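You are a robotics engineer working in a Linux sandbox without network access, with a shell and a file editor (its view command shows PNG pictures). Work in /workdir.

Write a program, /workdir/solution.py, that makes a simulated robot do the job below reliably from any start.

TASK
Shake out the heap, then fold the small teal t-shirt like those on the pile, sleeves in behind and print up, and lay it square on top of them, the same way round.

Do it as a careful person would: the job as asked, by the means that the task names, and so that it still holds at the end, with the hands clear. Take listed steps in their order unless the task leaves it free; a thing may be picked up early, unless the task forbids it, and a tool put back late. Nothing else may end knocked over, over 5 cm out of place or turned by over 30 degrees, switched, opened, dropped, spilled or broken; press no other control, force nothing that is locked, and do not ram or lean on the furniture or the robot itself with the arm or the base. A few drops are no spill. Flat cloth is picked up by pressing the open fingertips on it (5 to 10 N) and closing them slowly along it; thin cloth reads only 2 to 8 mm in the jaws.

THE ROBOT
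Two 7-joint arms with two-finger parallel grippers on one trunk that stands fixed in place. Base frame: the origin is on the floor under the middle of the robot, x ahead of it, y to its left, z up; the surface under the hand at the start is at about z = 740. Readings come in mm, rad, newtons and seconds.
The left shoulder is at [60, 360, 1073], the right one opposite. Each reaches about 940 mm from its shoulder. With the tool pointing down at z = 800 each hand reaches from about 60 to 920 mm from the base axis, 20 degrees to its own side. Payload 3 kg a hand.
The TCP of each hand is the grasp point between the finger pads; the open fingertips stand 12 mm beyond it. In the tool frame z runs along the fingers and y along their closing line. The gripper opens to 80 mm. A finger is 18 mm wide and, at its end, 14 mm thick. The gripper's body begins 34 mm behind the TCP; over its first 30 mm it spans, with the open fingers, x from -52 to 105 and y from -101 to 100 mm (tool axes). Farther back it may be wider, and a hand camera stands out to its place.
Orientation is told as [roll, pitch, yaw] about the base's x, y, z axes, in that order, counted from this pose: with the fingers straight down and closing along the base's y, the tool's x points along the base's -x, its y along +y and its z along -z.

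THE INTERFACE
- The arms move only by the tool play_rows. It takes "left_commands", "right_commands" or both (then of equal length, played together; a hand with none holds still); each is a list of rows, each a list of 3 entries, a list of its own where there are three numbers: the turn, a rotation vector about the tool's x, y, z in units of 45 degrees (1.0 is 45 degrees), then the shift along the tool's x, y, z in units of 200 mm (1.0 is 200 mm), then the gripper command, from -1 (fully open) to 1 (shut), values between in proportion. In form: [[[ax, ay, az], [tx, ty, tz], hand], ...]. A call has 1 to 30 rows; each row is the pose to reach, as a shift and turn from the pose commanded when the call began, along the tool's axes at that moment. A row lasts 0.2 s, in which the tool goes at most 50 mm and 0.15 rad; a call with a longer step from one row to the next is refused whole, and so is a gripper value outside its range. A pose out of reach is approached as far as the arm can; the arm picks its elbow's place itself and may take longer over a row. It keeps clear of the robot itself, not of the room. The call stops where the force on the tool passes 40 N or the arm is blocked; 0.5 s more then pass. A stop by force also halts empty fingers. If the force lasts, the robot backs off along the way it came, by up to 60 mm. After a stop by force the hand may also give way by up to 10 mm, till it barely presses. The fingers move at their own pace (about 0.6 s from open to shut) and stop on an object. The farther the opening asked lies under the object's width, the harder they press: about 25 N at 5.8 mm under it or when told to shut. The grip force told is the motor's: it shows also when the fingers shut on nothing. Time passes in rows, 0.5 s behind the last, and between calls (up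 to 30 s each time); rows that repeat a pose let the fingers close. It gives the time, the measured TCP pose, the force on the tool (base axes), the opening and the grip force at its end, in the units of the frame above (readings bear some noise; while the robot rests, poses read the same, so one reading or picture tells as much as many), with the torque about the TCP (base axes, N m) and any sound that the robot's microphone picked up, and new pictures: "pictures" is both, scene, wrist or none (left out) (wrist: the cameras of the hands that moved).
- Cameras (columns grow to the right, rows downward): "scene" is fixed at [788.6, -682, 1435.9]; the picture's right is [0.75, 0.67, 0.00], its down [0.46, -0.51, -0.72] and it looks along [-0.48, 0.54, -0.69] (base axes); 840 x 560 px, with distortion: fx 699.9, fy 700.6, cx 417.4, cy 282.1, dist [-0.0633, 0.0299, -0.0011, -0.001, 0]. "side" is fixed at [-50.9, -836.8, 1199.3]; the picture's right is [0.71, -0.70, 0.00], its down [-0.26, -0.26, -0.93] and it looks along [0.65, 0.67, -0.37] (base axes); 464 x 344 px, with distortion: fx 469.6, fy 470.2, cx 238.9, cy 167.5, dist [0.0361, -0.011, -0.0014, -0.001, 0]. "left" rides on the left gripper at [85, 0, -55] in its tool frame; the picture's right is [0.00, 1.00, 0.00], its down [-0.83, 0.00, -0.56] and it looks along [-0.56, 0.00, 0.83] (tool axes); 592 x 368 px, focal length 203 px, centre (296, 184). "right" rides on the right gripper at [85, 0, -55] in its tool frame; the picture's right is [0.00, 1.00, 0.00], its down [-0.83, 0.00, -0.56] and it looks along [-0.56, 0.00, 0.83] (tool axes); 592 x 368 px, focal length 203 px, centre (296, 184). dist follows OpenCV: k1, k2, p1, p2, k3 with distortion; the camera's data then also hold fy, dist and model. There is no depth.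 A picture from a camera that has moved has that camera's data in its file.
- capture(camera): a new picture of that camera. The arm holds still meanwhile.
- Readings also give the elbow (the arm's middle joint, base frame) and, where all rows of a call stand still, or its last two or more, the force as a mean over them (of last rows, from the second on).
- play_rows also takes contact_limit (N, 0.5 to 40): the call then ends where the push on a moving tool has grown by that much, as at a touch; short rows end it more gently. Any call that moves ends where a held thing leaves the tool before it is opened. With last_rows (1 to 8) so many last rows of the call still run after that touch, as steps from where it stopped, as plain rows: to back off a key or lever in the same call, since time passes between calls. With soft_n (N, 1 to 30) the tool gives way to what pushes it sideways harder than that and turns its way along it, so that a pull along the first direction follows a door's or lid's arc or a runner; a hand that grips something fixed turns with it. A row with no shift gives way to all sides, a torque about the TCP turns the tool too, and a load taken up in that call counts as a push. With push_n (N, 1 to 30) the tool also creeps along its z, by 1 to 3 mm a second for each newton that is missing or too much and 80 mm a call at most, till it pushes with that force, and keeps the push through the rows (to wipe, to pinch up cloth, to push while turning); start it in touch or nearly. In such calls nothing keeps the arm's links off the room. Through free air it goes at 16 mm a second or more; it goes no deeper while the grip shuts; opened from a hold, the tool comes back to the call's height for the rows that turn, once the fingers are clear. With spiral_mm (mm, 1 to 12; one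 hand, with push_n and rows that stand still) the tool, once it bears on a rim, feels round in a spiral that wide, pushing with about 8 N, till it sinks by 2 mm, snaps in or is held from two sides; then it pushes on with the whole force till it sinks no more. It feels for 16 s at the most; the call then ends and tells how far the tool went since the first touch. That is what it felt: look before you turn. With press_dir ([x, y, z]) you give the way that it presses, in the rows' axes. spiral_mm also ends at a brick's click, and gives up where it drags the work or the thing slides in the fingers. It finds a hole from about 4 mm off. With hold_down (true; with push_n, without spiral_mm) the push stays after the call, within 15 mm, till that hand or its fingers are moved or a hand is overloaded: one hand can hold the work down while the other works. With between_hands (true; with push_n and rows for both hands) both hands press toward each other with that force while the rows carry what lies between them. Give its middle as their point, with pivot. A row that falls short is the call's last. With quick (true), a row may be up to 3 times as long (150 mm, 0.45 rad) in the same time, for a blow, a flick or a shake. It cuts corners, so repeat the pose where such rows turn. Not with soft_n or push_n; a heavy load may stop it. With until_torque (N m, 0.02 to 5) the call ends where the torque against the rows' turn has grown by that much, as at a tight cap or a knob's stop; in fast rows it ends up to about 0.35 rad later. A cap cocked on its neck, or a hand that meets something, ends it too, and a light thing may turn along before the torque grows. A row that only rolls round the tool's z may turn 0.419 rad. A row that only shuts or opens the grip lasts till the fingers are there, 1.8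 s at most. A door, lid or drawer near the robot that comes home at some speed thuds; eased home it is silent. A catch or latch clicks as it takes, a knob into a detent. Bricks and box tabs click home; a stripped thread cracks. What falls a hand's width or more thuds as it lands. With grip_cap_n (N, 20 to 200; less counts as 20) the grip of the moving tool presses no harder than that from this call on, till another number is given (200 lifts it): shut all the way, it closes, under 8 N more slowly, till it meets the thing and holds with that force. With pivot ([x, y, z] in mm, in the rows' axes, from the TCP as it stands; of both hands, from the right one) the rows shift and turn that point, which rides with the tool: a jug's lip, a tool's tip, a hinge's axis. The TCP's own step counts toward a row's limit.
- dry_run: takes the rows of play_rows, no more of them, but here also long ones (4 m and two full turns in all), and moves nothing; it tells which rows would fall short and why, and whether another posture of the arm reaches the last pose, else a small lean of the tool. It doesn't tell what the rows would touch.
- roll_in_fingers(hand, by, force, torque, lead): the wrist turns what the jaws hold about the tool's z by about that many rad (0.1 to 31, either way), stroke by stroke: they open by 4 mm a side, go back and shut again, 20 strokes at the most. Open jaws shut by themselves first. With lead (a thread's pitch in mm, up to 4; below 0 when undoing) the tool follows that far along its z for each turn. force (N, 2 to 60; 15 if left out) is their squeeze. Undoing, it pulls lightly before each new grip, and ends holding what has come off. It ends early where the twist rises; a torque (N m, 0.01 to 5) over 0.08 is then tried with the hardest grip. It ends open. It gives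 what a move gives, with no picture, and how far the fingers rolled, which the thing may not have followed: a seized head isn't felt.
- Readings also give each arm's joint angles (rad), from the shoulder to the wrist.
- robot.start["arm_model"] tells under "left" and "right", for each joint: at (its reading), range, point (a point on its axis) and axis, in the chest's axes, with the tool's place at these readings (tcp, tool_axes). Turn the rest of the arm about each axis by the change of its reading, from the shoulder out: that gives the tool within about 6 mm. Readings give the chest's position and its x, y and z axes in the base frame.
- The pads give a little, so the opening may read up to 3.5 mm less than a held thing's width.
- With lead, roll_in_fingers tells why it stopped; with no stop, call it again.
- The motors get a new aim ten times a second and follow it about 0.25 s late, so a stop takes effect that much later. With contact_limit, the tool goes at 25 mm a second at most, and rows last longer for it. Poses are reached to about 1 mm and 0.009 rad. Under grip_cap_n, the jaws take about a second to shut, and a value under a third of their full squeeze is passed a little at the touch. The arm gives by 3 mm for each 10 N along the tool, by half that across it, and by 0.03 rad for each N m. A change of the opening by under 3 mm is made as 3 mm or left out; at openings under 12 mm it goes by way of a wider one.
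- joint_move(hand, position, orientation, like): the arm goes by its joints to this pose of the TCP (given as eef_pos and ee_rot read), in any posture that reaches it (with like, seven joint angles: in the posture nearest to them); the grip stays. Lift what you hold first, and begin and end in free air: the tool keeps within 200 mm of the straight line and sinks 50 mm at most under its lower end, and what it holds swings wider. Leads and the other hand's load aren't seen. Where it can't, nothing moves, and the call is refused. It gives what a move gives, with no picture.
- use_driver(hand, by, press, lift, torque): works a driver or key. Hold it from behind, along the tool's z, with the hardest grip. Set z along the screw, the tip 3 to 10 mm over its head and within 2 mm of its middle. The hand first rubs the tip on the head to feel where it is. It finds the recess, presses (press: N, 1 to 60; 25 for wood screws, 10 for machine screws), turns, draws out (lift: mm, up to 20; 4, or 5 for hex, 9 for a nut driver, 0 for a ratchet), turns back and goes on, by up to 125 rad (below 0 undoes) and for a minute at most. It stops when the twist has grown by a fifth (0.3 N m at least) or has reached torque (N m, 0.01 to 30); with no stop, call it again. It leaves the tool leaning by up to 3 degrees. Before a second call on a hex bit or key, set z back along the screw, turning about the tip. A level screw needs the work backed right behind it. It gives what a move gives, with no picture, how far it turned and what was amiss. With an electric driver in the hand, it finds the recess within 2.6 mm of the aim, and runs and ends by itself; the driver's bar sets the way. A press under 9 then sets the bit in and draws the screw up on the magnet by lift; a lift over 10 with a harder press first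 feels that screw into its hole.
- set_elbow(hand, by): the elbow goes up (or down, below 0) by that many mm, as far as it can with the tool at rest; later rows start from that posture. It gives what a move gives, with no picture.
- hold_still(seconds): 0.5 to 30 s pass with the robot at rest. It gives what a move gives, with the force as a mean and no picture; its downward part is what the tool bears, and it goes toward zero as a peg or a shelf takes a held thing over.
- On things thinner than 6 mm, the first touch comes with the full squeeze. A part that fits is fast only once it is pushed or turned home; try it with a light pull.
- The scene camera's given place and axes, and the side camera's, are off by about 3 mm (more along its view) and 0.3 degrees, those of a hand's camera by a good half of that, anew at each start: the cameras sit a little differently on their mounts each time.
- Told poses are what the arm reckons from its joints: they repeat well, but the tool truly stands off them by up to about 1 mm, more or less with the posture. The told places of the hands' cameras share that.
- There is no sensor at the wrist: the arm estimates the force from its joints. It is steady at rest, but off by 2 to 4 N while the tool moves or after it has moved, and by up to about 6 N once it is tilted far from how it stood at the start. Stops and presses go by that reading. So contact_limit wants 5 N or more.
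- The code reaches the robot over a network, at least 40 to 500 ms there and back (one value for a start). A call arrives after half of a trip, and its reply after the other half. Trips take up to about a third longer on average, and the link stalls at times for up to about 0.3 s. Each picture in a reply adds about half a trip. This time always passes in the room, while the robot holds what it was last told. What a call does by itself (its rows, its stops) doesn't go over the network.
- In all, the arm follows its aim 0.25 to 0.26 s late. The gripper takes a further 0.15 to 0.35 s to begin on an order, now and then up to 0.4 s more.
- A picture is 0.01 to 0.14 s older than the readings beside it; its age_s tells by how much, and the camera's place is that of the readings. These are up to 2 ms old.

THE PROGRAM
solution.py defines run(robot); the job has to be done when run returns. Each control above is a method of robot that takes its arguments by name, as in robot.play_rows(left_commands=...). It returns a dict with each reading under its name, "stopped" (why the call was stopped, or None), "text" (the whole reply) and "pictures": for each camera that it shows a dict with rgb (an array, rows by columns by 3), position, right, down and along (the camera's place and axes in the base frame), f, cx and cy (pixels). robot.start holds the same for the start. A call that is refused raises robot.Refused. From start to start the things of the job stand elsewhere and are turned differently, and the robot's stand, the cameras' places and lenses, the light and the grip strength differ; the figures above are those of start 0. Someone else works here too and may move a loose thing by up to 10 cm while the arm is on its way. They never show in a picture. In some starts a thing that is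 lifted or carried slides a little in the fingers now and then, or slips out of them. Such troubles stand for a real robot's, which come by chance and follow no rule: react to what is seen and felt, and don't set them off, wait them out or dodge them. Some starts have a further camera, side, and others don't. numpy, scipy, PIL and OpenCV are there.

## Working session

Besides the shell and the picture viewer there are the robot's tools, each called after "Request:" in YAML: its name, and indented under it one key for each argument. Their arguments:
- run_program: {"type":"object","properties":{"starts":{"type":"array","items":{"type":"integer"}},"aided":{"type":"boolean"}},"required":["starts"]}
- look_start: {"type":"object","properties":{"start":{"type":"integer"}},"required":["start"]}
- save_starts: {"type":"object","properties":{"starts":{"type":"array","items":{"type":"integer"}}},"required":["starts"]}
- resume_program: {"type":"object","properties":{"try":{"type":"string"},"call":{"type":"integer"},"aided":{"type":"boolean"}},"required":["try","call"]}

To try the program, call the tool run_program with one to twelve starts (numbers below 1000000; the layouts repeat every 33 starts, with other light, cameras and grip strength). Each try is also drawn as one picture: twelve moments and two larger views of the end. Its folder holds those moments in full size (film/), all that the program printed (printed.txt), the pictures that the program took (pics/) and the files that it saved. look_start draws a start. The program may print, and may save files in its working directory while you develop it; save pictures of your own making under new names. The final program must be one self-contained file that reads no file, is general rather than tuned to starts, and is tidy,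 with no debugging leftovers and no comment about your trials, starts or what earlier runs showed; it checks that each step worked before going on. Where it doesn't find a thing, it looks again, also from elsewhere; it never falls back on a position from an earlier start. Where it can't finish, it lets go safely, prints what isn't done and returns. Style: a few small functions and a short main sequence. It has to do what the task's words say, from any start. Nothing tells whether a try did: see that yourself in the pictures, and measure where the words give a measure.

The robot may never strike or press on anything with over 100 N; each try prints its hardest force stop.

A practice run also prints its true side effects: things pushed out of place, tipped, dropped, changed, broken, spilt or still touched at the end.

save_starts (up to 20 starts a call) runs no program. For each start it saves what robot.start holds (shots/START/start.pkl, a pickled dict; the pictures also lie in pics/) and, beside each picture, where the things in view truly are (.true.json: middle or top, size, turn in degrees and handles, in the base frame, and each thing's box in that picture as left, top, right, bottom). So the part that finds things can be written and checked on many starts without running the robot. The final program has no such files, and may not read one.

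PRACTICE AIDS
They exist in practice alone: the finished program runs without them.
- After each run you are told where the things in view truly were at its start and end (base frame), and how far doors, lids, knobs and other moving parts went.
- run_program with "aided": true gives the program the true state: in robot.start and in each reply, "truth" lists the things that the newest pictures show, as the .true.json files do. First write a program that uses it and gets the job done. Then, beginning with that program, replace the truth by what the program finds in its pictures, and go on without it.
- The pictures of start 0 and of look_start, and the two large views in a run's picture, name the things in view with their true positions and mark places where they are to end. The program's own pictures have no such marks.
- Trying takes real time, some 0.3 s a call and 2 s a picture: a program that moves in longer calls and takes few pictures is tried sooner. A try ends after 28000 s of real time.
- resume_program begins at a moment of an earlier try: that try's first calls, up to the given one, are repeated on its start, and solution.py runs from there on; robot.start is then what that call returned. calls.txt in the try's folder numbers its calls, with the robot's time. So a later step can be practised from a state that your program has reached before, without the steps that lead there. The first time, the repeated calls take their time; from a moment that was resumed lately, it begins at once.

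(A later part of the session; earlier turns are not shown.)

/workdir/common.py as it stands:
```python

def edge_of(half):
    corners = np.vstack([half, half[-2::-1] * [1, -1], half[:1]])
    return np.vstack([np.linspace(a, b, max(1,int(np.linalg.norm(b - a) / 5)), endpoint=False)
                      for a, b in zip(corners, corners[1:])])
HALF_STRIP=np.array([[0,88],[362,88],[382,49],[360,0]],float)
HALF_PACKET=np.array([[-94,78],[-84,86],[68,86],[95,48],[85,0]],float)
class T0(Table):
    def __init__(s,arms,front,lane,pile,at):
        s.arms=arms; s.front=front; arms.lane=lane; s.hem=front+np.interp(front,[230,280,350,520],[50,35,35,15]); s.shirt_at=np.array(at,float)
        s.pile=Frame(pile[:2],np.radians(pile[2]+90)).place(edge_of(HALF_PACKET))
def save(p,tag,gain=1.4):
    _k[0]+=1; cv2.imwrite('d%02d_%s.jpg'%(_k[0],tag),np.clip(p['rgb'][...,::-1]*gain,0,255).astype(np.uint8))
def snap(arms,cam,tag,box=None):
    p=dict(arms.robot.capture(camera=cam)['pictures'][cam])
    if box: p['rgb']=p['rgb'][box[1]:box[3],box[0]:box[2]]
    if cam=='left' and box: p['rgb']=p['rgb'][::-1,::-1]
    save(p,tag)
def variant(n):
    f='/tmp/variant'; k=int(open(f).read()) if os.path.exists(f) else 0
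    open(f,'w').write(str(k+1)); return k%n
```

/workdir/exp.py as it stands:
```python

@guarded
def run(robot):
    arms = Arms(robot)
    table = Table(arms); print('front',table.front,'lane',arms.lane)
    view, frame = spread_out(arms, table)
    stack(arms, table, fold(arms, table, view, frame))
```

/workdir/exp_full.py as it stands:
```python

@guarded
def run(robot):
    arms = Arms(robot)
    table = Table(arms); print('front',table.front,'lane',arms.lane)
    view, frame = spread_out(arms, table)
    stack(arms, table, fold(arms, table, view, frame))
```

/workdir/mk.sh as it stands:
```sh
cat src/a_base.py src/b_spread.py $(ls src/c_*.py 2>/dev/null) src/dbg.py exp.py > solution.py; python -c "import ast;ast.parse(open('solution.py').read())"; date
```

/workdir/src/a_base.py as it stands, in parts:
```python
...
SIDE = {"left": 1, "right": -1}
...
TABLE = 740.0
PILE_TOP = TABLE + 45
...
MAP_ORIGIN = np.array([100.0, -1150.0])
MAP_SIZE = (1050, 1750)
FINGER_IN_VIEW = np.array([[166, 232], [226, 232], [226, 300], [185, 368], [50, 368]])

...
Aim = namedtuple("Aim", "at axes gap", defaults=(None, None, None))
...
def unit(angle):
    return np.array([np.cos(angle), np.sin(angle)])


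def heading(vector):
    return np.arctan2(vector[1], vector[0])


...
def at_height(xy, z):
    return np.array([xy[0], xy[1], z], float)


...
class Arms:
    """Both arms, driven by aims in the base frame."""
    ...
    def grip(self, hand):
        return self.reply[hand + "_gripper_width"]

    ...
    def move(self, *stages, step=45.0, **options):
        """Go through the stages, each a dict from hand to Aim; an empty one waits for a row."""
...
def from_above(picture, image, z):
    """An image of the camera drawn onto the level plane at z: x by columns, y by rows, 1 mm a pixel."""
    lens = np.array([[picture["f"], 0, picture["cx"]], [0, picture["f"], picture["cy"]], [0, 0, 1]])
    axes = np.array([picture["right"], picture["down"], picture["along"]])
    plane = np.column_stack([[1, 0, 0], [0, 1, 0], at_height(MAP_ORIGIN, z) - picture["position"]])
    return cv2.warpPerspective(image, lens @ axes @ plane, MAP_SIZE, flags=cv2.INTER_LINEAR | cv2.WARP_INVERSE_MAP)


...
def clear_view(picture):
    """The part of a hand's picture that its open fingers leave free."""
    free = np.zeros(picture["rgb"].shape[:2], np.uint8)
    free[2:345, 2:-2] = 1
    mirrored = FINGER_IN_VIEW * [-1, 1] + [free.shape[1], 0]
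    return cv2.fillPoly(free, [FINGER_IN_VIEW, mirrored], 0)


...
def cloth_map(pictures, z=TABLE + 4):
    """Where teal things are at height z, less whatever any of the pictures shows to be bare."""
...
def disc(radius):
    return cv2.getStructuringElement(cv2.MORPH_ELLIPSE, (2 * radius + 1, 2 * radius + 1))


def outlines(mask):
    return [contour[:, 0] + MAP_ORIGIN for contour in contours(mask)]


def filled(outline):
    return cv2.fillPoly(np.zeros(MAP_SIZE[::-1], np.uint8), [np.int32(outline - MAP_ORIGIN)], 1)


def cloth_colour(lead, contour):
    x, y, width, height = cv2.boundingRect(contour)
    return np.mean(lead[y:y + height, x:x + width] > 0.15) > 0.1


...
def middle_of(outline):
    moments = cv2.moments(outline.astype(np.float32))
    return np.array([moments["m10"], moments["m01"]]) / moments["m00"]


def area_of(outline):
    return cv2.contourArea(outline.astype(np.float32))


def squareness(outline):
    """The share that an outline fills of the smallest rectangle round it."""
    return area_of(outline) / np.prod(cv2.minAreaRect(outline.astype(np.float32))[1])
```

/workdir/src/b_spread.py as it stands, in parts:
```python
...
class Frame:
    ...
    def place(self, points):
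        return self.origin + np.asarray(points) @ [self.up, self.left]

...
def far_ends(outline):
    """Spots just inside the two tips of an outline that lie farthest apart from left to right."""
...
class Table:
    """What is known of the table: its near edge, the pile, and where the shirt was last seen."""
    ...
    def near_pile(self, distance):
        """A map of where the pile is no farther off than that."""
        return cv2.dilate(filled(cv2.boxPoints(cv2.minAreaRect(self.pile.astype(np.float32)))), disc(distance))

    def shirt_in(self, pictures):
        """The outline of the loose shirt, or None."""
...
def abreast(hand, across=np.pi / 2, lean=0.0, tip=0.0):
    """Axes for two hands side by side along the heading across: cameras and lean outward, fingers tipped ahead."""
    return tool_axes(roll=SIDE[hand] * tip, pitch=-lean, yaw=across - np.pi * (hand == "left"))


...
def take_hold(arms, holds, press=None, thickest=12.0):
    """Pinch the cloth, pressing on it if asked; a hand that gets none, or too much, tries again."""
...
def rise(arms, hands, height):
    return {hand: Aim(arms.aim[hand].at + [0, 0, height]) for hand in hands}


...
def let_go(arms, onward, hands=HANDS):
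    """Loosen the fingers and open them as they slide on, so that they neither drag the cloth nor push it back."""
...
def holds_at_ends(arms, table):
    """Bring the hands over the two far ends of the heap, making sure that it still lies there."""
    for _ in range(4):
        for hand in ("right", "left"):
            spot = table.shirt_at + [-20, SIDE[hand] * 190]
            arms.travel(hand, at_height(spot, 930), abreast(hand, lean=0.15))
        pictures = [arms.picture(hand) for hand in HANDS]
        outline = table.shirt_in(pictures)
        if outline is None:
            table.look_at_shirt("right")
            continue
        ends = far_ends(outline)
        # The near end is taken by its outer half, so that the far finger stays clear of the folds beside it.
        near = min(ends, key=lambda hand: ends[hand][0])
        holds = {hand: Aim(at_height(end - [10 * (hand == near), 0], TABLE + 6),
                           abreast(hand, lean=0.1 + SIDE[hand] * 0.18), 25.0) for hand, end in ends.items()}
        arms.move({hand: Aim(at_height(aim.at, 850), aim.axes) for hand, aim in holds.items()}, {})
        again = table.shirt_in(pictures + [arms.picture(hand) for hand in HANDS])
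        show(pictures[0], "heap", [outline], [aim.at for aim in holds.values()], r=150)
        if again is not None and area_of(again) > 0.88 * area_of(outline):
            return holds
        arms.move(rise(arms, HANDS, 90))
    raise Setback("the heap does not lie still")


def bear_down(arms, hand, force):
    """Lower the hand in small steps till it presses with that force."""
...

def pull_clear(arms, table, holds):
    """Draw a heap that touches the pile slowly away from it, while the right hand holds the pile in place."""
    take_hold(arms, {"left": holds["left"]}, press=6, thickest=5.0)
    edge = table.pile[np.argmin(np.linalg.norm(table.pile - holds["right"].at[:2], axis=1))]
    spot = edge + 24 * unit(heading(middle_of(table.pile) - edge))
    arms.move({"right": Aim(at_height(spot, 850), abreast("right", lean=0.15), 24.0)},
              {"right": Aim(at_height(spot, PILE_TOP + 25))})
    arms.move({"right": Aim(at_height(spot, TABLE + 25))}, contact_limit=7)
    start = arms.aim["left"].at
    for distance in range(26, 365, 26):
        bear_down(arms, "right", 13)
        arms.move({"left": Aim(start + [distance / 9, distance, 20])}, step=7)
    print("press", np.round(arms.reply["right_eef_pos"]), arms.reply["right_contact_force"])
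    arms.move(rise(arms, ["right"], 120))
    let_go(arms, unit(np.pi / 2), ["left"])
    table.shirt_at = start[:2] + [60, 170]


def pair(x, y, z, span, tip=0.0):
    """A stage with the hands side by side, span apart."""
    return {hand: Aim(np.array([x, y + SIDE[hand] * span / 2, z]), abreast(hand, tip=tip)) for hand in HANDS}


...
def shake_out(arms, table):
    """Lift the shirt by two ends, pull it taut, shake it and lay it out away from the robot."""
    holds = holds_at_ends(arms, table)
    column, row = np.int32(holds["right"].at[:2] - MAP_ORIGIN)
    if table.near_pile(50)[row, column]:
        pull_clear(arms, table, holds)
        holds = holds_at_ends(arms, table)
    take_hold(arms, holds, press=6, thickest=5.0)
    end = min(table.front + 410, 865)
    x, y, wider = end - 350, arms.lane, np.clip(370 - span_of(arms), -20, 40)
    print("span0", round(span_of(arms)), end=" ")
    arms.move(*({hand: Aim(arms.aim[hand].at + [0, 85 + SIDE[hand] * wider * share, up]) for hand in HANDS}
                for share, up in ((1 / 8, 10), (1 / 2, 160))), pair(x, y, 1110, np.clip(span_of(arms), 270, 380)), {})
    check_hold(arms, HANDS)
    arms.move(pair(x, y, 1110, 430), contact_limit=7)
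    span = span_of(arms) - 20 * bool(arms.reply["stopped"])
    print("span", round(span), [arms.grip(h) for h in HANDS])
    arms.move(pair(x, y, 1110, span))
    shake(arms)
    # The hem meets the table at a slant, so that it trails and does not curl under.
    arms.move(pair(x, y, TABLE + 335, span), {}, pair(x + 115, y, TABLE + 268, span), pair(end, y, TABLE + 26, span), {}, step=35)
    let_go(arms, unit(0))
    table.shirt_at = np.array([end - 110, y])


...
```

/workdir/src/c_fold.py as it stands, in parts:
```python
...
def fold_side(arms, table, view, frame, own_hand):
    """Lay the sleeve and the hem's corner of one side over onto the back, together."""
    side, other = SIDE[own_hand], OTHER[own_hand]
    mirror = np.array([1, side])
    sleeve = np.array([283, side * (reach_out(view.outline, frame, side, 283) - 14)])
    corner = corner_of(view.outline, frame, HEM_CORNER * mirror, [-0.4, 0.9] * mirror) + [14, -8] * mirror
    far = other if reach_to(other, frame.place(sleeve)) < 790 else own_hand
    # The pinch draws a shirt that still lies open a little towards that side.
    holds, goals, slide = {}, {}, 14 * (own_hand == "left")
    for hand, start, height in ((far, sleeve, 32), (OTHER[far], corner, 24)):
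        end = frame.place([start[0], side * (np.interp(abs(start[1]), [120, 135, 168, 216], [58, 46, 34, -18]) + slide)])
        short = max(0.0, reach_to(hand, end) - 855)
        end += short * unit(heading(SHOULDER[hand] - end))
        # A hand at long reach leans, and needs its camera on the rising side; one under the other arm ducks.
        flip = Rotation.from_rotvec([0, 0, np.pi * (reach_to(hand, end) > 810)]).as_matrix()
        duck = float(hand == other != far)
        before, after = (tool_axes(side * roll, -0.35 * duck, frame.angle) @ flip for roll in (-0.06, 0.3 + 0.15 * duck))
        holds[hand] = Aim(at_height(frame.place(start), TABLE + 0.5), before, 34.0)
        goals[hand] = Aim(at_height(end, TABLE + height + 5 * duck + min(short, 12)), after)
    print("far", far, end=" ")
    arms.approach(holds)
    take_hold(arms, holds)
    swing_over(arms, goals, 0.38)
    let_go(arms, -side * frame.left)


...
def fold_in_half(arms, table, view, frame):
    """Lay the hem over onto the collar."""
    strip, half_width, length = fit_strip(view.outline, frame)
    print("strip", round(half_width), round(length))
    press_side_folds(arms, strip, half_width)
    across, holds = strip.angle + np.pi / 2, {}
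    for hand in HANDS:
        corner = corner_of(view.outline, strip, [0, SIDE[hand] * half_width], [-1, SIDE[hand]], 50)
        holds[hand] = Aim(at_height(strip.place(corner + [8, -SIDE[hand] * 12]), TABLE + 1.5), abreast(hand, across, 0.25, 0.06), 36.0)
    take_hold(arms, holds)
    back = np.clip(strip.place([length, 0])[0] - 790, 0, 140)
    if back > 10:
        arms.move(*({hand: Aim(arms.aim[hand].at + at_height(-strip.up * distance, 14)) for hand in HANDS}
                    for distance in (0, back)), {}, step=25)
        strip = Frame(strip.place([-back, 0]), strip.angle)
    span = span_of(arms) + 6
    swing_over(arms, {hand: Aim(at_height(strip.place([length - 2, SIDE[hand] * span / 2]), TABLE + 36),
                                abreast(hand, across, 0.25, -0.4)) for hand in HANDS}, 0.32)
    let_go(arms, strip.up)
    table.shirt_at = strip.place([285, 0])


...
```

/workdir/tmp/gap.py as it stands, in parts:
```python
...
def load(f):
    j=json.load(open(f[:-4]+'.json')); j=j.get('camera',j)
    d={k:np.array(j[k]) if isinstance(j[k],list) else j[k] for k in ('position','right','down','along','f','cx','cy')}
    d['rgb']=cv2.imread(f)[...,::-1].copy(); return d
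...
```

View /workdir/tmp/a.png

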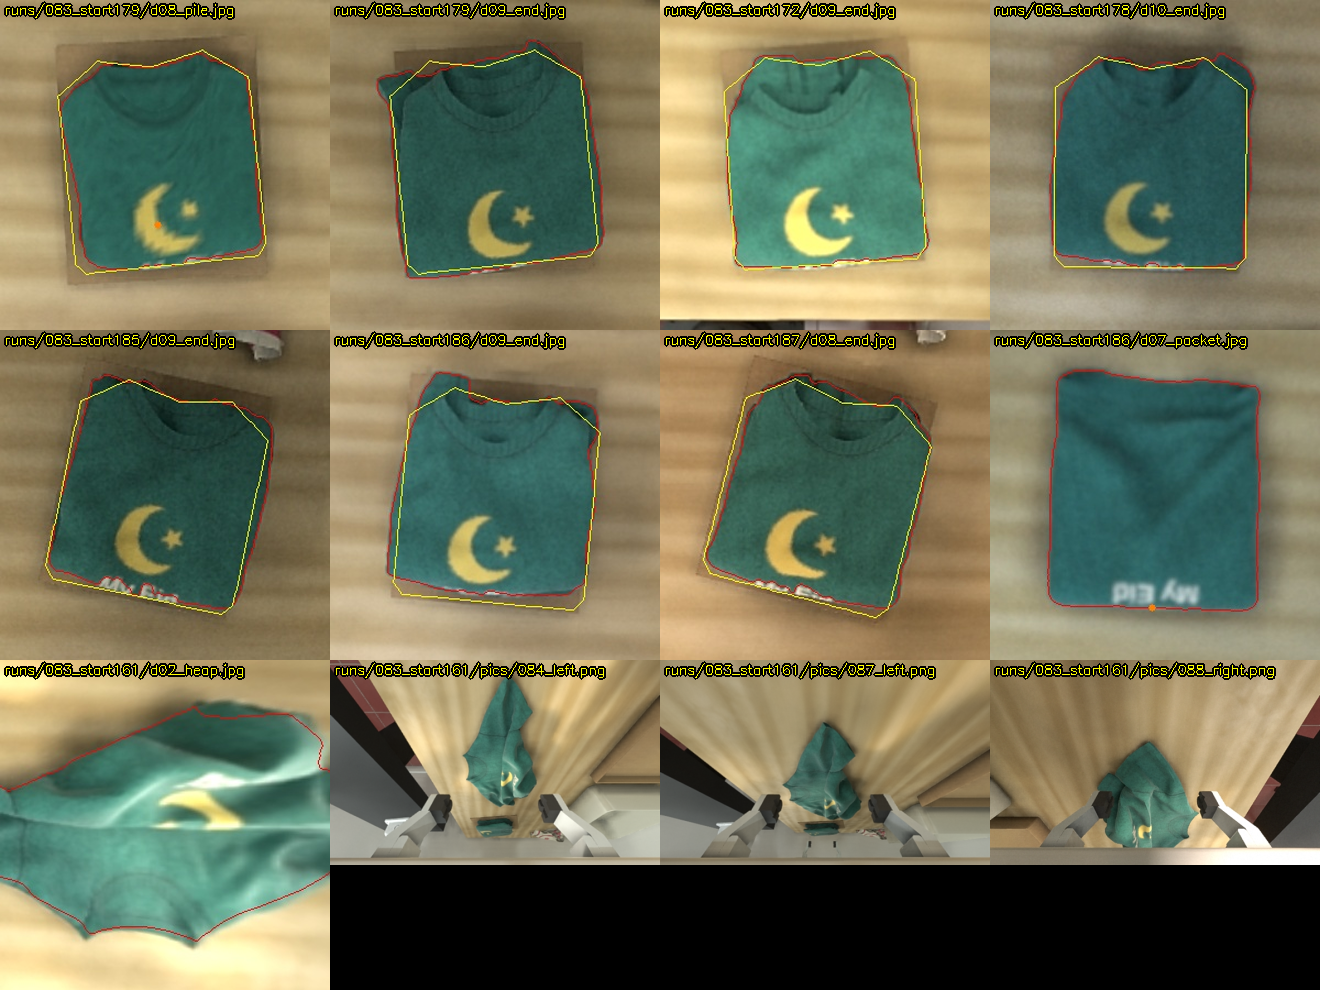

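```bash
cd /workdir && python - <<'EOF'
p='src/b_spread.py'; s=open(p).read()
s=s.replace("if again is not None and area_of(again) > 0.88 * area_of(outline):","if again is not None and all(is_set(filled(again), end) for end in ends.values()):")
s=s.replace('''    column, row = np.int32(holds["right"].at[:2] - MAP_ORIGIN)
    if table.near_pile(50)[row, column]:''','''    if is_set(table.near_pile(50), holds["right"].at):''')
open(p,'w').write(s)
p='src/a_base.py'; s=open(p).read()
s=s.replace('''def cloth_colour(''','''def is_set(mask, point):
    column, row = np.int32(point[:2] - MAP_ORIGIN)
    return bool(mask[row, column])


def cloth_colour(''')
open(p,'w').write(s)
p='src/c_fold.py'; s=open(p).read()
s=s.replace("[120, 135, 168, 216], [58, 46, 34, -18]","[120, 135, 168, 216], [52, 39, 34, -18]")
s=s.replace("strip.place([length - 2, SIDE[hand] * span / 2])","strip.place([length - 15, SIDE[hand] * span / 2])")
open(p,'w').write(s)
EOF
sed -n 17,46p runs/083_start212/calls.txt | tr '\n' ';'
(cat common.py; cat <<'EOF'

@guarded
def run(robot):
    arms = Arms(robot)
    def P(t): print(t,np.round(arms.reply['left_eef_pos']),arms.reply['left_contact_force'],arms.reply['right_eef_pos'],arms.reply['right_contact_force'])
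    P('0')
    home=arms.aim["left"].at
    for k,(dx,dz,f) in enumerate([(0,0,13),(0,0,22),(0,0,30),(0,250,22),(-200,0,22),(200,0,22)]):
        bear_down(arms,"right",f)
        tip=np.array([598,-283,746.])
        d=np.array([-50+dx,450,30+dz]); d=d/np.linalg.norm(d)
        arms.move({"left":Aim(tip+d*395)})
        arms.move({"left":Aim(tip+d*490)},{},contact_limit=6); P((k,round(np.linalg.norm(arms.aim["left"].at-tip))))
        if not arms.reply["stopped"]: break
        arms.move({"left":Aim(tip+d*395)})
    arms.move(rise(arms,["right"],120)); snap(arms,"right","c"); snap(arms,"scene","a",(0,150,840,560))
EOF
) > exp.py; sh mk.sh
```

```text
17 23.2 s capture;18 26.0 s play_rows;19 28.2 s play_rows;20 29.6 s play_rows;21 31.4 s play_rows;22 32.8 s play_rows;23 34.2 s play_rows;24 35.6 s play_rows;25 37.0 s play_rows;26 38.4 s play_rows;27 39.6 s play_rows;28 41.0 s play_rows;29 42.5 s play_rows;30 43.9 s play_rows;31 45.7 s play_rows;32 47.3 s play_rows;33 49.0 s play_rows;34 50.5 s play_rows;35 52.1 s play_rows;36 53.7 s play_rows;37 55.4 s play_rows;38 57.0 s play_rows;39 58.6 s play_rows;40 60.2 s play_rows;41 61.8 s play_rows;42 63.4 s play_rows;43 65.1 s play_rows;44 66.7 s play_rows;45 68.2 s play_rows;46 70.2 s play_rows;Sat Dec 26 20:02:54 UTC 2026
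```

Request:
resume_program:
  try: "083_start212"
  call: 35

```text
start 212: the program ran to its end; ended at 78 s after 14 calls; force stops 1, the hardest at 40 N; side effects: eid tee is still touched; picture: runs/084_start212/film.png
truly, at the start (base frame, mm): small teal t-shirt middle [566.0, -187.0, 774.0], its own corners (two of the hem, then the upper outer ends) [[664.0, -159.0, 743.0], [572.0, -152.0, 741.0], [500.0, -112.0, 744.0], [598.0, -283.0, 746.0]], the middle of its top edge [470.0, -224.0, 751.0], 23% lying open; folded teal t-shirt middle [543.0, -388.0, 775.0], turned -86.0 degrees; folded teal t-shirt middle [548.0, -381.0, 754.0], turned -88.0 degrees; shirt board middle [548.0, -384.0, 742.0], turned -87.0 degrees
truly, at the end (base frame, mm): small teal t-shirt middle [585.0, -22.0, 757.0], its own corners (two of the hem, then the upper outer ends) [[656.0, -170.0, 743.0], [618.0, -65.0, 741.0], [544.0, 217.0, 768.0], [552.0, -226.0, 756.0]], the middle of its top edge [491.0, -2.0, 742.0], 44% lying open; folded teal t-shirt middle [540.0, -360.0, 777.0], turned -75.0 degrees; folded teal t-shirt middle [539.0, -329.0, 758.0], turned -68.0 degrees; shirt board middle [549.0, -373.0, 742.0], turned -85.0 degrees; wooden greeting tag middle [824.0, 365.0, 769.0], turned -90.0 degrees; flowered tea towel middle [854.0, -541.0, 760.0], its own corners [[974.0, -544.0, 741.0], [892.0, -488.0, 741.0], [738.0, -588.0, 741.0], [823.0, -487.0, 769.0]], 17% lying open; cream basket middle [932.0, -195.0, 785.0], turned -90.0 degrees; gift tray middle [922.0, 115.0, 755.0], turned -90.0 degrees; posy block middle [912.0, 365.0, 766.0], turned -90.0 degrees; posy board middle [922.0, 365.0, 756.0], turned -90.0 degrees
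0 [517.   1. 777.] [-0.4, 0.6, -1.4] [593.3, -320.2, 791.2] [-2.3, 0.0, 13.9]
(0, 484) [545. 197. 778.] [-1.6, -1.0, -2.0] [593.5, -319.1, 793.0] [-0.9, 2.3, 4.4]
(1, 489) [544. 202. 778.] [-1.6, -1.3, -2.4] [595.9, -319.8, 790.2] [-3.6, 0.4, 25.6]
```

```bash
cd /workdir && rm -f /tmp/variant; (cat common.py; cat <<'EOF'

@guarded
def run(robot):
    arms = Arms(robot)
    def P(t): print(t,np.round(arms.reply['left_eef_pos']),arms.reply['left_contact_force'],arms.reply['right_eef_pos'],arms.reply['right_contact_force'])
    v=variant(4); print('variant',v)
    tip=np.array([598,-283,746.]); U=lambda *d: np.array(d)/np.linalg.norm(d)
    bear_down(arms,"right",13)
    if v==0:
        d=U(-50,450,30)
        arms.move({"left":Aim(tip+d*340)},{})
        arms.move({"left":Aim(tip+d*488)},{"left":Aim(tip+d*560)},{},{},step=149,quick=True); P('jerk')
    if v==1:
        d=U(-30,170,420)
        arms.move({"left":Aim(tip+U(-50,400,200)*340)},{"left":Aim(tip+d*400)},{})
        for r in (440,460,480,500,520):
            arms.move({"left":Aim(tip+d*r)},{},{},step=7); P(r)
    if v==2:
        d=U(-50,450,30)
        arms.move({"left":Aim(tip+d*420)},{})
        for r in (435,445,455,465,475,490):
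            arms.move({"left":Aim(tip+d*r)},step=7)
            arms.move(rise(arms,["right"],8),{},rise(arms,["right"],-1),{},rise(arms,["right"],8),{},rise(arms,["right"],0),{}); P(r)
    arms.move(rise(arms,["right"],120)); snap(arms,"right","c")
EOF
) > exp.py; sh mk.sh
```

```text
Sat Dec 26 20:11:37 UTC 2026
```

Request:
resume_program:
  try: "083_start212"
  call: 35

```text
start 212: the program ran to its end; ended at 57 s after 4 calls; force stops 0; side effects: eid tee is still touched; picture: runs/085_start212/film.png
truly, at the start (base frame, mm): small teal t-shirt middle [566.0, -187.0, 774.0], its own corners (two of the hem, then the upper outer ends) [[664.0, -159.0, 743.0], [572.0, -152.0, 741.0], [500.0, -112.0, 744.0], [598.0, -283.0, 746.0]], the middle of its top edge [470.0, -224.0, 751.0], 23% lying open; folded teal t-shirt middle [543.0, -388.0, 775.0], turned -86.0 degrees; folded teal t-shirt middle [548.0, -381.0, 754.0], turned -88.0 degrees; shirt board middle [548.0, -384.0, 742.0], turned -87.0 degrees
truly, at the end (base frame, mm): small teal t-shirt middle [551.0, 141.0, 753.0], its own corners (two of the hem, then the upper outer ends) [[612.0, -74.0, 747.0], [596.0, 45.0, 741.0], [537.0, 287.0, 773.0], [396.0, 113.0, 760.0]], the middle of its top edge [483.0, 203.0, 744.0], 47% lying open; folded teal t-shirt middle [544.0, -390.0, 774.0], turned -84.0 degrees; folded teal t-shirt middle [551.0, -363.0, 754.0], turned -77.0 degrees; shirt board middle [550.0, -373.0, 742.0], turned -84.0 degrees; flowered tea towel middle [854.0, -541.0, 760.0], its own corners [[974.0, -544.0, 741.0], [892.0, -488.0, 741.0], [738.0, -588.0, 741.0], [823.0, -487.0, 769.0]], 17% lying open; cream basket middle [932.0, -195.0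, 785.0], turned -90.0 degrees; gift tray middle [922.0, 115.0, 755.0], turned -90.0 degrees; posy board middle [922.0, 365.0, 756.0], turned -90.0 degrees
variant 0
jerk [537. 273. 783.] [-0.4, 2.1, -0.4] [592.6, -318.8, 790.8] [-3.5, 3.0, 15.6]
```

Request:
resume_program:
  try: "083_start212"
  call: 35

```text
start 212: the program ran to its end; ended at 67 s after 8 calls; force stops 0; side effects: eid tee is still touched; picture: runs/086_start212/film.png
truly, at the start (base frame, mm): small teal t-shirt middle [566.0, -187.0, 774.0], its own corners (two of the hem, then the upper outer ends) [[664.0, -159.0, 743.0], [572.0, -152.0, 741.0], [500.0, -112.0, 744.0], [598.0, -283.0, 746.0]], the middle of its top edge [470.0, -224.0, 751.0], 23% lying open; folded teal t-shirt middle [543.0, -388.0, 775.0], turned -86.0 degrees; folded teal t-shirt middle [548.0, -381.0, 754.0], turned -88.0 degrees; shirt board middle [548.0, -384.0, 742.0], turned -87.0 degrees
truly, at the end (base frame, mm): small teal t-shirt middle [566.0, -105.0, 981.0], its own corners (two of the hem, then the upper outer ends) [[586.0, -67.0, 768.0], [485.0, -141.0, 935.0], [564.0, -74.0, 1218.0], [586.0, -151.0, 800.0]], the middle of its top edge [509.0, -136.0, 1020.0], 10% lying open; folded teal t-shirt middle [543.0, -391.0, 774.0], turned -85.0 degrees; folded teal t-shirt middle [550.0, -380.0, 754.0], turned -86.0 degrees; shirt board middle [549.0, -381.0, 742.0], turned -87.0 degrees; flowered tea towel middle [854.0, -541.0, 760.0], its own corners [[974.0, -544.0, 741.0], [892.0, -488.0, 741.0], [738.0, -588.0, 741.0], [823.0, -487.0, 769.0]], 17% lying open; cream basket middle [932.0, -195.0, 785.0], turned -90.0 degrees
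variant 1
440 [ 569. -118. 1153.] [-0.4, 0.2, -3.8] [593.5, -320.3, 791.2] [-1.8, 0.3, 13.7]
460 [ 568. -111. 1171.] [-1.1, 0.4, -5.1] [593.6, -320.3, 791.2] [-1.6, 0.3, 13.5]
480 [ 567. -104. 1189.] [-3.2, -0.4, -5.2] [593.6, -320.2, 791.2] [-1.8, 0.5, 13.8]
500 [ 565.  -96. 1208.] [-1.2, -1.8, -6.2] [593.6, -320.1, 791.2] [-1.9, 0.8, 14.1]
520 [ 564.  -90. 1224.] [-0.2, -1.1, -10.8] [593.6, -319.9, 791.2] [-2.1, 1.3, 14.1]
```

Request:
resume_program:
  try: "083_start212"
  call: 35

```text
start 212: the program ran to its end; ended at 77 s after 15 calls; force stops 1, the hardest at 40 N; side effects: eid tee is still touched; picture: runs/087_start212/film.png
truly, at the start (base frame, mm): small teal t-shirt middle [566.0, -187.0, 774.0], its own corners (two of the hem, then the upper outer ends) [[664.0, -159.0, 743.0], [572.0, -152.0, 741.0], [500.0, -112.0, 744.0], [598.0, -283.0, 746.0]], the middle of its top edge [470.0, -224.0, 751.0], 23% lying open; folded teal t-shirt middle [543.0, -388.0, 775.0], turned -86.0 degrees; folded teal t-shirt middle [548.0, -381.0, 754.0], turned -88.0 degrees; shirt board middle [548.0, -384.0, 742.0], turned -87.0 degrees
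truly, at the end (base frame, mm): small teal t-shirt middle [580.0, -24.0, 760.0], its own corners (two of the hem, then the upper outer ends) [[647.0, -165.0, 742.0], [610.0, -60.0, 741.0], [545.0, 217.0, 768.0], [565.0, -237.0, 749.0]], the middle of its top edge [486.0, -8.0, 742.0], 43% lying open; folded teal t-shirt middle [541.0, -362.0, 774.0], turned -68.0 degrees; folded teal t-shirt middle [542.0, -345.0, 754.0], turned -68.0 degrees; shirt board middle [549.0, -383.0, 742.0], turned -87.0 degrees; flowered tea towel middle [854.0, -541.0, 760.0], its own corners [[974.0, -544.0, 741.0], [892.0, -488.0, 741.0], [738.0, -588.0, 741.0], [823.0, -487.0, 769.0]], 17% lying open; gift tray middle [922.0, 115.0, 755.0], turned -90.0 degrees; cream basket middle [932.0, -195.0, 785.0], turned -90.0 degrees; posy board middle [922.0, 365.0, 756.0], turned -90.0 degrees
variant 2
  [3] STOP stopped in row 5 (right hand): the force on the tool passed its limit at 40 N (the readings are from after the
435 [551. 148. 775.] [0.2, 0.9, -1.4] [592.4, -320.5, 792.1] [-1.2, 0.6, 7.1]
445 [550. 158. 776.] [-1.1, 0.8, -2.2] [592.6, -319.3, 792.8] [-1.6, 3.2, 7.5]
455 [548. 168. 776.] [-2.1, -0.7, -2.1] [592.5, -319.5, 792.9] [-1.1, 2.3, 6.1]
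465 [547. 178. 777.] [0.7, -2.1, -0.6] [592.4, -319.5, 792.8] [-1.2, 0.9, 6.2]
475 [547. 188. 777.] [-0.2, -0.4, -1.7] [592.6, -319.7, 792.8] [-1.1, 1.7, 5.3]
490 [544. 203. 778.] [1.3, 0.5, -2.1] [592.7, -319.8, 792.8] [-1.6, 2.1, 5.2]
```

```bash
cd /workdir && python - <<'EOF'
p='src/b_spread.py'; s=open(p).read()
a=s.index('def pull_clear'); b=s.index('def pair(')
s=s[:a]+'''def pull_clear(arms, table, holds):
    """Free a heap that may be caught in the pile: draw it up while the right hand holds the pile down, and lay it aside."""
    take_hold(arms, {"left": holds["left"]}, press=6, thickest=5.0)
    edge = table.pile[np.argmin(np.linalg.norm(table.pile - holds["right"].at[:2], axis=1))]
    spot = edge + 24 * unit(heading(middle_of(table.pile) - edge))
    arms.move({"right": Aim(at_height(spot, 850), abreast("right", lean=0.15), 24.0)},
              {"right": Aim(at_height(spot, PILE_TOP + 25))})
    arms.move({"right": Aim(at_height(spot, TABLE + 25))}, contact_limit=7)
    for at in np.linspace(arms.aim["left"].at, at_height(edge + [-40, 230], TABLE + 550), 21)[1:]:
        bear_down(arms, "right", 13)
        arms.move({"left": Aim(at)}, step=10)
        if at[2]>1130: print(round(arms.reply["left_contact_force"][2]), end=" ")
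    print("press", np.round(arms.reply["right_eef_pos"]), arms.reply["right_contact_force"], arms.grip("left"))
    arms.move(rise(arms, ["right"], 120))
    arms.move(*({"left": Aim(at_height(edge + [-60, aside], TABLE + up))} for aside, up in ((230, 450), (330, 385), (650, 25))), step=35)
    let_go(arms, unit(np.pi / 2), ["left"])
    table.shirt_at = edge + [-60, 440]


'''+s[b:]
open(p,'w').write(s)
EOF
cp exp_full.py exp.py; sh mk.sh
```

```text
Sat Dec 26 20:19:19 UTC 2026
```

Request:
run_program:
  starts: [212,146,179,161,172,178]

```text
start 212: the program ran to its end; ended at 343 s after 161 calls; force stops 0; side effects: none; picture: runs/088_start212/film.png
truly, at the start (base frame, mm): small teal t-shirt middle [566.0, -187.0, 774.0], its own corners (two of the hem, then the upper outer ends) [[664.0, -159.0, 743.0], [572.0, -152.0, 741.0], [500.0, -112.0, 744.0], [598.0, -283.0, 746.0]], the middle of its top edge [470.0, -224.0, 751.0], 23% lying open; folded teal t-shirt middle [543.0, -388.0, 775.0], turned -86.0 degrees; folded teal t-shirt middle [548.0, -381.0, 754.0], turned -88.0 degrees; shirt board middle [548.0, -384.0, 742.0], turned -87.0 degrees
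truly, at the end (base frame, mm): small teal t-shirt middle [540.0, -383.0, 796.0], its own corners (two of the hem, then the upper outer ends) [[638.0, -340.0, 796.0], [641.0, -409.0, 789.0], [552.0, -332.0, 801.0], [554.0, -421.0, 795.0]], the middle of its top edge [641.0, -374.0, 790.0], 27% lying open; folded teal t-shirt middle [545.0, -385.0, 774.0], turned -86.0 degrees; folded teal t-shirt middle [551.0, -379.0, 754.0], turned -88.0 degrees; shirt board middle [548.0, -384.0, 742.0], turned -87.0 degrees; flowered tea towel middle [854.0, -541.0, 760.0], its own corners [[974.0, -544.0, 741.0], [892.0, -488.0, 741.0], [738.0, -588.0, 741.0], [823.0, -487.0, 769.0]], 17% lying open
front 283.0 lane 30.0
grip 3.0; -2 -2 0 -1 -2 -2 press [ 592. -320.  791.] [-0.5, 1.3, 15.2] 3.0
grip 3.3 2.2; span0 395 span 430 [3.3, 2.2]
lay 1.0 0.0 [422.  49.] 292
grip 2.2 3.0; hem 104 292 269
lay 1.0 1.0 [315.  34.] 385
far left grip 2.6 2.2;    widths [80 83 83 84 83] 0.99
far left grip 2.2 2.2;    widths [75 78 79 79 78] [86 88 87 86 88] 1.0
strip 83 387
grip 3.0 3.0; packet 86 200 0.92
pile [ 543. -386.] -87 [-58.  12.]
grip 8.1; end [-94. -86.] [110.  90.] [-47.  13.]

start 146: the program ran to its end; ended at 314 s after 161 calls; force stops 1, the hardest at 40 N; side effects: none; picture: runs/088_start146/film.png
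truly, at the start (base frame, mm): small teal t-shirt middle [566.0, -187.0, 774.0], its own corners (two of the hem, then the upper outer ends) [[664.0, -159.0, 743.0], [572.0, -152.0, 741.0], [500.0, -112.0, 744.0], [598.0, -283.0, 746.0]], the middle of its top edge [470.0, -224.0, 751.0], 23% lying open; folded teal t-shirt middle [543.0, -388.0, 775.0], turned -86.0 degrees; folded teal t-shirt middle [548.0, -381.0, 754.0], turned -88.0 degrees; shirt board middle [548.0, -384.0, 742.0], turned -87.0 degrees
truly, at the end (base frame, mm): small teal t-shirt middle [548.0, -381.0, 796.0], its own corners (two of the hem, then the upper outer ends) [[636.0, -335.0, 790.0], [649.0, -423.0, 787.0], [557.0, -348.0, 804.0], [567.0, -419.0, 797.0]], the middle of its top edge [647.0, -361.0, 785.0], 28% lying open; folded teal t-shirt middle [544.0, -389.0, 774.0], turned -84.0 degrees; folded teal t-shirt middle [550.0, -378.0, 754.0], turned -87.0 degrees; shirt board middle [549.0, -382.0, 742.0], turned -87.0 degrees; flowered tea towel middle [854.0, -541.0, 760.0], its own corners [[974.0, -544.0, 741.0], [892.0, -488.0, 741.0], [738.0, -588.0, 741.0], [823.0, -487.0, 769.0]], 17% lying open
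front 279.0 lane 30.0
grip 2.8;   [24] STOP stopped in row 3 (right hand): the force on the tool passed its limit at 40 N (the readings are from after the
-3 -5 -7 -11 -16 0 press [ 593. -319.  791.] [-1.2, 0.0, 14.4] 2.3
grip 3.0 3.5; span0 410 span 429 [3.0, 3.5]
lay 1.0 0.0 [404.  24.] 296
grip 1.8 2.3; hem 90 296 274
lay 1.0 1.0 [314.  31.] 383
far left grip 5.3 2.8;    widths [87 88 89 91 93] 1.0
far left grip 2.5 2.3;    widths [77 81 85 87 90] [88 90 88 84 84] 1.0
strip 87 390
grip 3.0 3.2; packet 89 195 0.94
pile [ 543. -389.] -85 [-58.  10.]
grip 6.7; end [-91. -83.] [115. 100.] [-37.  23.]

start 179: the program ran to its end; ended at 337 s after 158 calls; force stops 0; side effects: none; picture: runs/088_start179/film.png
truly, at the start (base frame, mm): small teal t-shirt middle [566.0, -187.0, 774.0], its own corners (two of the hem, then the upper outer ends) [[664.0, -159.0, 743.0], [572.0, -152.0, 741.0], [500.0, -113.0, 744.0], [597.0, -284.0, 746.0]], the middle of its top edge [470.0, -224.0, 751.0], 23% lying open; folded teal t-shirt middle [543.0, -388.0, 774.0], turned -86.0 degrees; folded teal t-shirt middle [548.0, -381.0, 754.0], turned -88.0 degrees; shirt board middle [547.0, -384.0, 742.0], turned -87.0 degrees; gift tray middle [922.0, 115.0, 755.0], turned -90.0 degrees; cream basket middle [932.0, -195.0, 785.0], turned -90.0 degrees; wooden greeting tag middle [824.0, 365.0, 769.0], turned -90.0 degrees
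truly, at the end (base frame, mm): small teal t-shirt middle [533.0, -387.0, 796.0], its own corners (two of the hem, then the upper outer ends) [[634.0, -347.0, 795.0], [629.0, -407.0, 795.0], [538.0, -360.0, 801.0], [543.0, -422.0, 793.0]], the middle of its top edge [630.0, -378.0, 796.0], 27% lying open; folded teal t-shirt middle [541.0, -391.0, 774.0], turned -85.0 degrees; folded teal t-shirt middle [548.0, -383.0, 754.0], turned -87.0 degrees; shirt board middle [548.0, -384.0, 742.0], turned -87.0 degrees; flowered tea towel middle [854.0, -541.0, 760.0], its own corners [[974.0, -544.0, 741.0], [892.0, -489.0, 741.0], [737.0, -589.0, 741.0], [823.0, -488.0, 769.0]], 17% lying open
front 281.0 lane 28.0
grip 2.4; -1 -2 -2 -1 -1 -1 press [ 589. -321.  791.] [-0.1, -1.4, 14.3] 2.4
grip 3.3 2.4; span0 413 span 430 [3.3, 2.4]
lay 1.0 0.01 [414.  42.] 297
grip 2.1 2.4; hem 98 297 271
lay 1.0 1.0 [317.  33.] 384
far left grip 2.4 2.4;    widths [74 79 84 87 90] 1.0
far left grip 2.7 2.4;    widths [71 77 82 85 88] [85 88 88 85 85] 1.0
strip 85 390
grip 2.7 3.0; packet 88 197 0.93
pile [ 539. -392.] -86 [-57.  10.]
grip 7.8; end [-98. -85.] [103.  95.] [-53.  18.]

start 161: the program ran to its end; ended at 93 s after 83 calls; force stops 0; side effects: none; picture: runs/088_start161/film.png
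truly, at the start (base frame, mm): small teal t-shirt middle [540.0, -131.0, 774.0], its own corners (two of the hem, then the upper outer ends) [[634.0, -91.0, 743.0], [541.0, -95.0, 741.0], [465.0, -65.0, 744.0], [581.0, -224.0, 741.0]], the middle of its top edge [449.0, -179.0, 751.0], 23% lying open; folded teal t-shirt middle [493.0, -361.0, 774.0], turned -79.0 degrees; folded teal t-shirt middle [498.0, -352.0, 754.0], turned -81.0 degrees; shirt board middle [497.0, -357.0, 742.0], turned -80.0 degrees
truly, at the end (base frame, mm): small teal t-shirt middle [498.0, 133.0, 752.0], its own corners (two of the hem, then the upper outer ends) [[524.0, 20.0, 742.0], [526.0, 65.0, 749.0], [488.0, 382.0, 750.0], [483.0, -54.0, 752.0]], the middle of its top edge [411.0, 164.0, 742.0], 43% lying open; folded teal t-shirt middle [494.0, -362.0, 774.0], turned -79.0 degrees; folded teal t-shirt middle [499.0, -352.0, 754.0], turned -81.0 degrees; shirt board middle [498.0, -357.0, 742.0], turned -80.0 degrees; wooden greeting tag middle [824.0, 415.0, 769.0], turned -90.0 degrees
front 280.0 lane 58.0
grip 2.2; -2 -3 -2 -3 -3 -1 -2 press [ 537. -292.  791.] [0.4, -0.3, 15.2] 2.2
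FAIL Setback('the heap does not lie still') ['spread_out', 'shake_out', 'holds_at_ends'] call 83

start 172: the program ran to its end; ended at 316 s after 161 calls; force stops 0; side effects: none; picture: runs/088_start172/film.png
truly, at the start (base frame, mm): small teal t-shirt middle [688.0, -91.0, 774.0], its own corners (two of the hem, then the upper outer ends) [[787.0, -65.0, 743.0], [695.0, -56.0, 741.0], [624.0, -15.0, 744.0], [716.0, -188.0, 745.0]], the middle of its top edge [591.0, -126.0, 751.0], 23% lying open; folded teal t-shirt middle [602.0, -294.0, 774.0], turned -84.0 degrees; folded teal t-shirt middle [608.0, -286.0, 754.0], turned -87.0 degrees; shirt board middle [607.0, -290.0, 742.0], turned -85.0 degrees
truly, at the end (base frame, mm): small teal t-shirt middle [589.0, -294.0, 795.0], its own corners (two of the hem, then the upper outer ends) [[692.0, -254.0, 792.0], [689.0, -310.0, 791.0], [589.0, -261.0, 798.0], [602.0, -335.0, 793.0]], the middle of its top edge [686.0, -290.0, 792.0], 26% lying open; folded teal t-shirt middle [604.0, -294.0, 774.0], turned -84.0 degrees; folded teal t-shirt middle [609.0, -287.0, 754.0], turned -87.0 degrees; shirt board middle [608.0, -290.0, 742.0], turned -85.0 degrees
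front 428.0 lane 122.0
grip 2.9; -1 -2 -1 -2 0 -1 press [ 660. -238.  790.] [-0.7, -0.3, 15.9] 2.9
grip 2.9 3.0; span0 407 span 430 [2.9, 3.0]
lay 1.0 0.0 [566. 122.] 293
grip 2.3 2.5; hem 112 293 267
lay 1.0 1.0 [453. 120.] 380
far left grip 2.5 2.3;    widths [72 78 81 82 84] 1.0
far right grip 2.9 2.5;   [108] left hand out of reach, approached as far as the arm can row 3 (row 3: the arm would meet the other arm; short by 4.0 mm and 0.0 rad)
   widths [67 74 75 77 79] [82 84 84 82 85] 1.0
strip 80 385
grip 3.2 3.4; packet 83 197 0.92
pile [ 602. -294.] -86 [-57.   8.]
grip 8.2; end [-101.  -85.] [93. 83.] [-61.  14.]

start 178: the program ran to its end; ended at 154 s after 88 calls; force stops 0; side effects: none; picture: runs/088_start178/film.png
truly, at the start (base frame, mm): small teal t-shirt middle [617.0, -76.0, 774.0], its own corners (two of the hem, then the upper outer ends) [[719.0, -72.0, 743.0], [630.0, -43.0, 741.0], [570.0, 12.0, 744.0], [623.0, -177.0, 741.0]], the middle of its top edge [514.0, -90.0, 751.0], 23% lying open; folded teal t-shirt middle [555.0, -304.0, 774.0], turned -89.0 degrees; folded teal t-shirt middle [561.0, -299.0, 754.0], turned -92.0 degrees; shirt board middle [560.0, -300.0, 742.0], turned -91.0 degrees; gift tray middle [972.0, 215.0, 755.0], turned -90.0 degrees
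truly, at the end (base frame, mm): small teal t-shirt middle [514.0, 142.0, 745.0], its own corners (two of the hem, then the upper outer ends) [[660.0, -56.0, 750.0], [649.0, 171.0, 741.0], [545.0, 297.0, 763.0], [377.0, -33.0, 741.0]], the middle of its top edge [365.0, 211.0, 742.0], 87% lying open; folded teal t-shirt middle [556.0, -305.0, 774.0], turned -89.0 degrees; folded teal t-shirt middle [562.0, -300.0, 754.0], turned -92.0 degrees; shirt board middle [561.0, -301.0, 742.0], turned -91.0 degrees
front 333.0 lane 107.0
grip 3.7; 0 -2 0 -2 -1 -1 press [ 602. -240.  791.] [1.4, -0.7, 15.1] 3.7
grip 3.4 2.7; span0 409 span 432 [3.4, 2.7]
lay 0.65 0.09 [516. 156.] 315
grip 2.4 2.9; hem 148 315 289
lay 0.5 0.52 [363. 204.] 373
FAIL Setback('the shirt does not lie flat') ['spread_out'] call 88
```

```bash
cd /workdir && cat > tmp/h.py <<'EOF'
import sys; sys.path.insert(0,'tmp')
from gap import *
exec(open('/workdir/src/dbg.py').read().split('_k=[0]')[0].split('class Spy')[0])
def top(p,lines,pts,c,r=260):
    im=from_above(p,np.clip(p['rgb'][...,::-1]*1.25,0,255).astype(np.uint8),744)
    cols=[(0,0,255),(0,255,255),(255,0,255)]
    for i,l in enumerate(lines): cv2.polylines(im,[np.int32(l-MAP_ORIGIN)],True,cols[i%3],1)
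    for q in pts: cv2.circle(im,tuple(int(v) for v in q[:2]-MAP_ORIGIN),3,(0,128,255),-1)
    x,y=(np.array(c)-MAP_ORIGIN).astype(int)
    im=cv2.copyMakeBorder(im,r,r,r,r,0)[y:y+2*r,x+r-170:x+r+170]
    return np.ascontiguousarray(im.transpose(1,0,2)[::-1,::-1])
rows=[]
for r in sys.argv[1:]:
    fs=[f for f in sorted(glob.glob('runs/'+r+'/pics/*.png')) if not os.path.basename(f).startswith('000')]
    rs=[f for f in fs if 'right' in f]; ls=[f for f in fs if 'left' in f]
    pics=[load(f) for f in rs if f<ls[1]]
    cores = outlines(cv2.morphologyEx(cloth_map(pics[-2:], TABLE + 30), cv2.MORPH_OPEN, disc(35)))
    heap,pile=sorted(cores,key=lambda c: area_of(c)*squareness(c))
    t=Table.__new__(Table); t.pile=pile; t.shirt_at=middle_of(heap)+[0,250]
    two=[load(ls[3]),load([f for f in rs if f>ls[3]][0])]
    four=two+[load(ls[4]),load([f for f in rs if f>ls[4]][0])]
    o=t.shirt_in(two); o2=t.shirt_in(four); e=far_ends(o)
    rows.append(np.hstack([top(p,[o,o2],list(e.values()),middle_of(o)) for p in (four[0],four[2],four[3])]))
cv2.imwrite('tmp/a.png',cv2.resize(np.vstack(rows),None,fx=0.8,fy=0.8,interpolation=cv2.INTER_AREA))
EOF
python tmp/h.py 088_start161 088_start178 088_start172
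```

```text
(no output)
```

View /workdir/tmp/a.png

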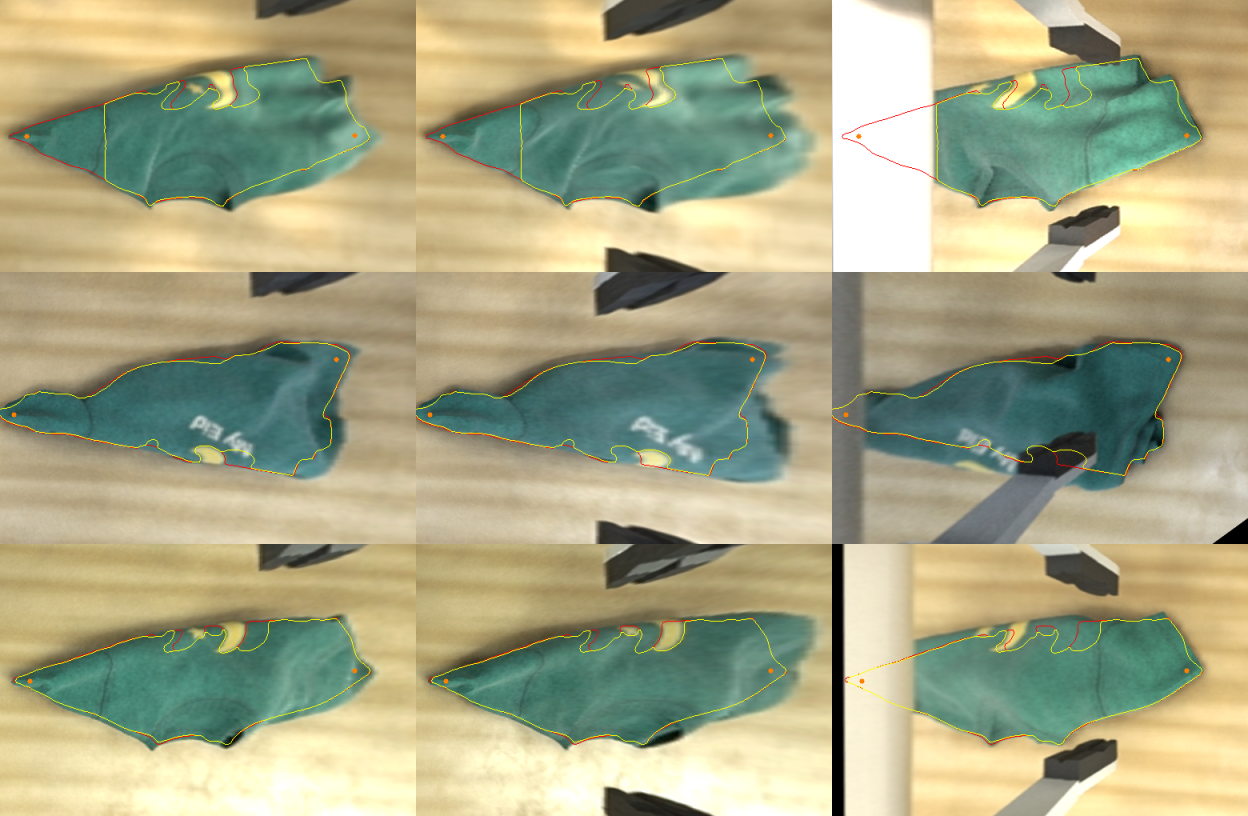

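```bash
cd /workdir && sed -i 's/free\[2:345, 2:-2\] = 1/free[2:325, 2:-2] = 1/; s/FINGER_IN_VIEW = np.array(\[\[166, 232\], \[226, 232\], \[226, 300\], \[185, 368\], \[50, 368\]\])/FINGER_IN_VIEW = np.array([[164, 224], [228, 224], [228, 300], [187, 368], [40, 368]])/' src/a_base.py && grep -n "FINGER_IN_VIEW =\|free\[" src/a_base.py && cat > tmp/g2.py <<'EOF'
import sys; sys.path.insert(0,'tmp')
from gap import *
res={}; body=[]
for r in sorted(glob.glob('/workdir/runs/07[2569]_start*')+glob.glob('/workdir/runs/08[038]_start*')):
    s=int(r.split('start')[-1])
    fs=[f for f in sorted(glob.glob(r+'/pics/*.png')) if not os.path.basename(f).startswith('000')]
    rs=[f for f in fs if 'right' in f]; ls=[f for f in fs if 'left' in f]
    if len(ls)<3: continue
    pics=[load(f) for f in rs if f<ls[1]]
    cores = outlines(cv2.morphologyEx(cloth_map(pics[-2:], TABLE + 30), cv2.MORPH_OPEN, disc(35)))
    if len(cores)!=2: print(s,'cores',len(cores)); continue
    o=outlines(cloth_map(pics[-2:], TABLE + 30))
    o=[min(o,key=lambda x: -cv2.pointPolygonTest(x.astype(np.float32),tuple(middle_of(c)),True)) for c in cores]
    d=cKDTree(o[0]).query(o[1])[0].min()
    res.setdefault(s%33,[]).append(round(d))
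for k in sorted(res): print(k,res[k],end='; ')
EOF
python tmp/g2.py
```

```text
22:FINGER_IN_VIEW = np.array([[164, 224], [228, 224], [228, 300], [187, 368], [40, 368]])
235:    free[2:325, 2:-2] = 1
0 [75, 76]; 1 [90, 90]; 2 [107]; 3 [95]; 4 [57]; 5 [79]; 6 [100, 100]; 7 [39, 39, 40, 38, 38]; 8 [112]; 9 [83]; 10 [117]; 11 [63, 64, 64]; 12 [90]; 13 [28, 28, 27, 27]; 14 [0, 0, 0, 0, 0, 0, 0, 0, 0]; 15 [72]; 16 [86]; 17 [82]; 18 [82, 82, 81]; 19 [119]; 20 [94, 94, 95, 92]; 21 [78, 78, 77, 76]; 22 [99, 100, 100, 99]; 29 [46, 48, 48]; 30 [105, 106]; 31 [97]; 32 [99, 98]; 
```

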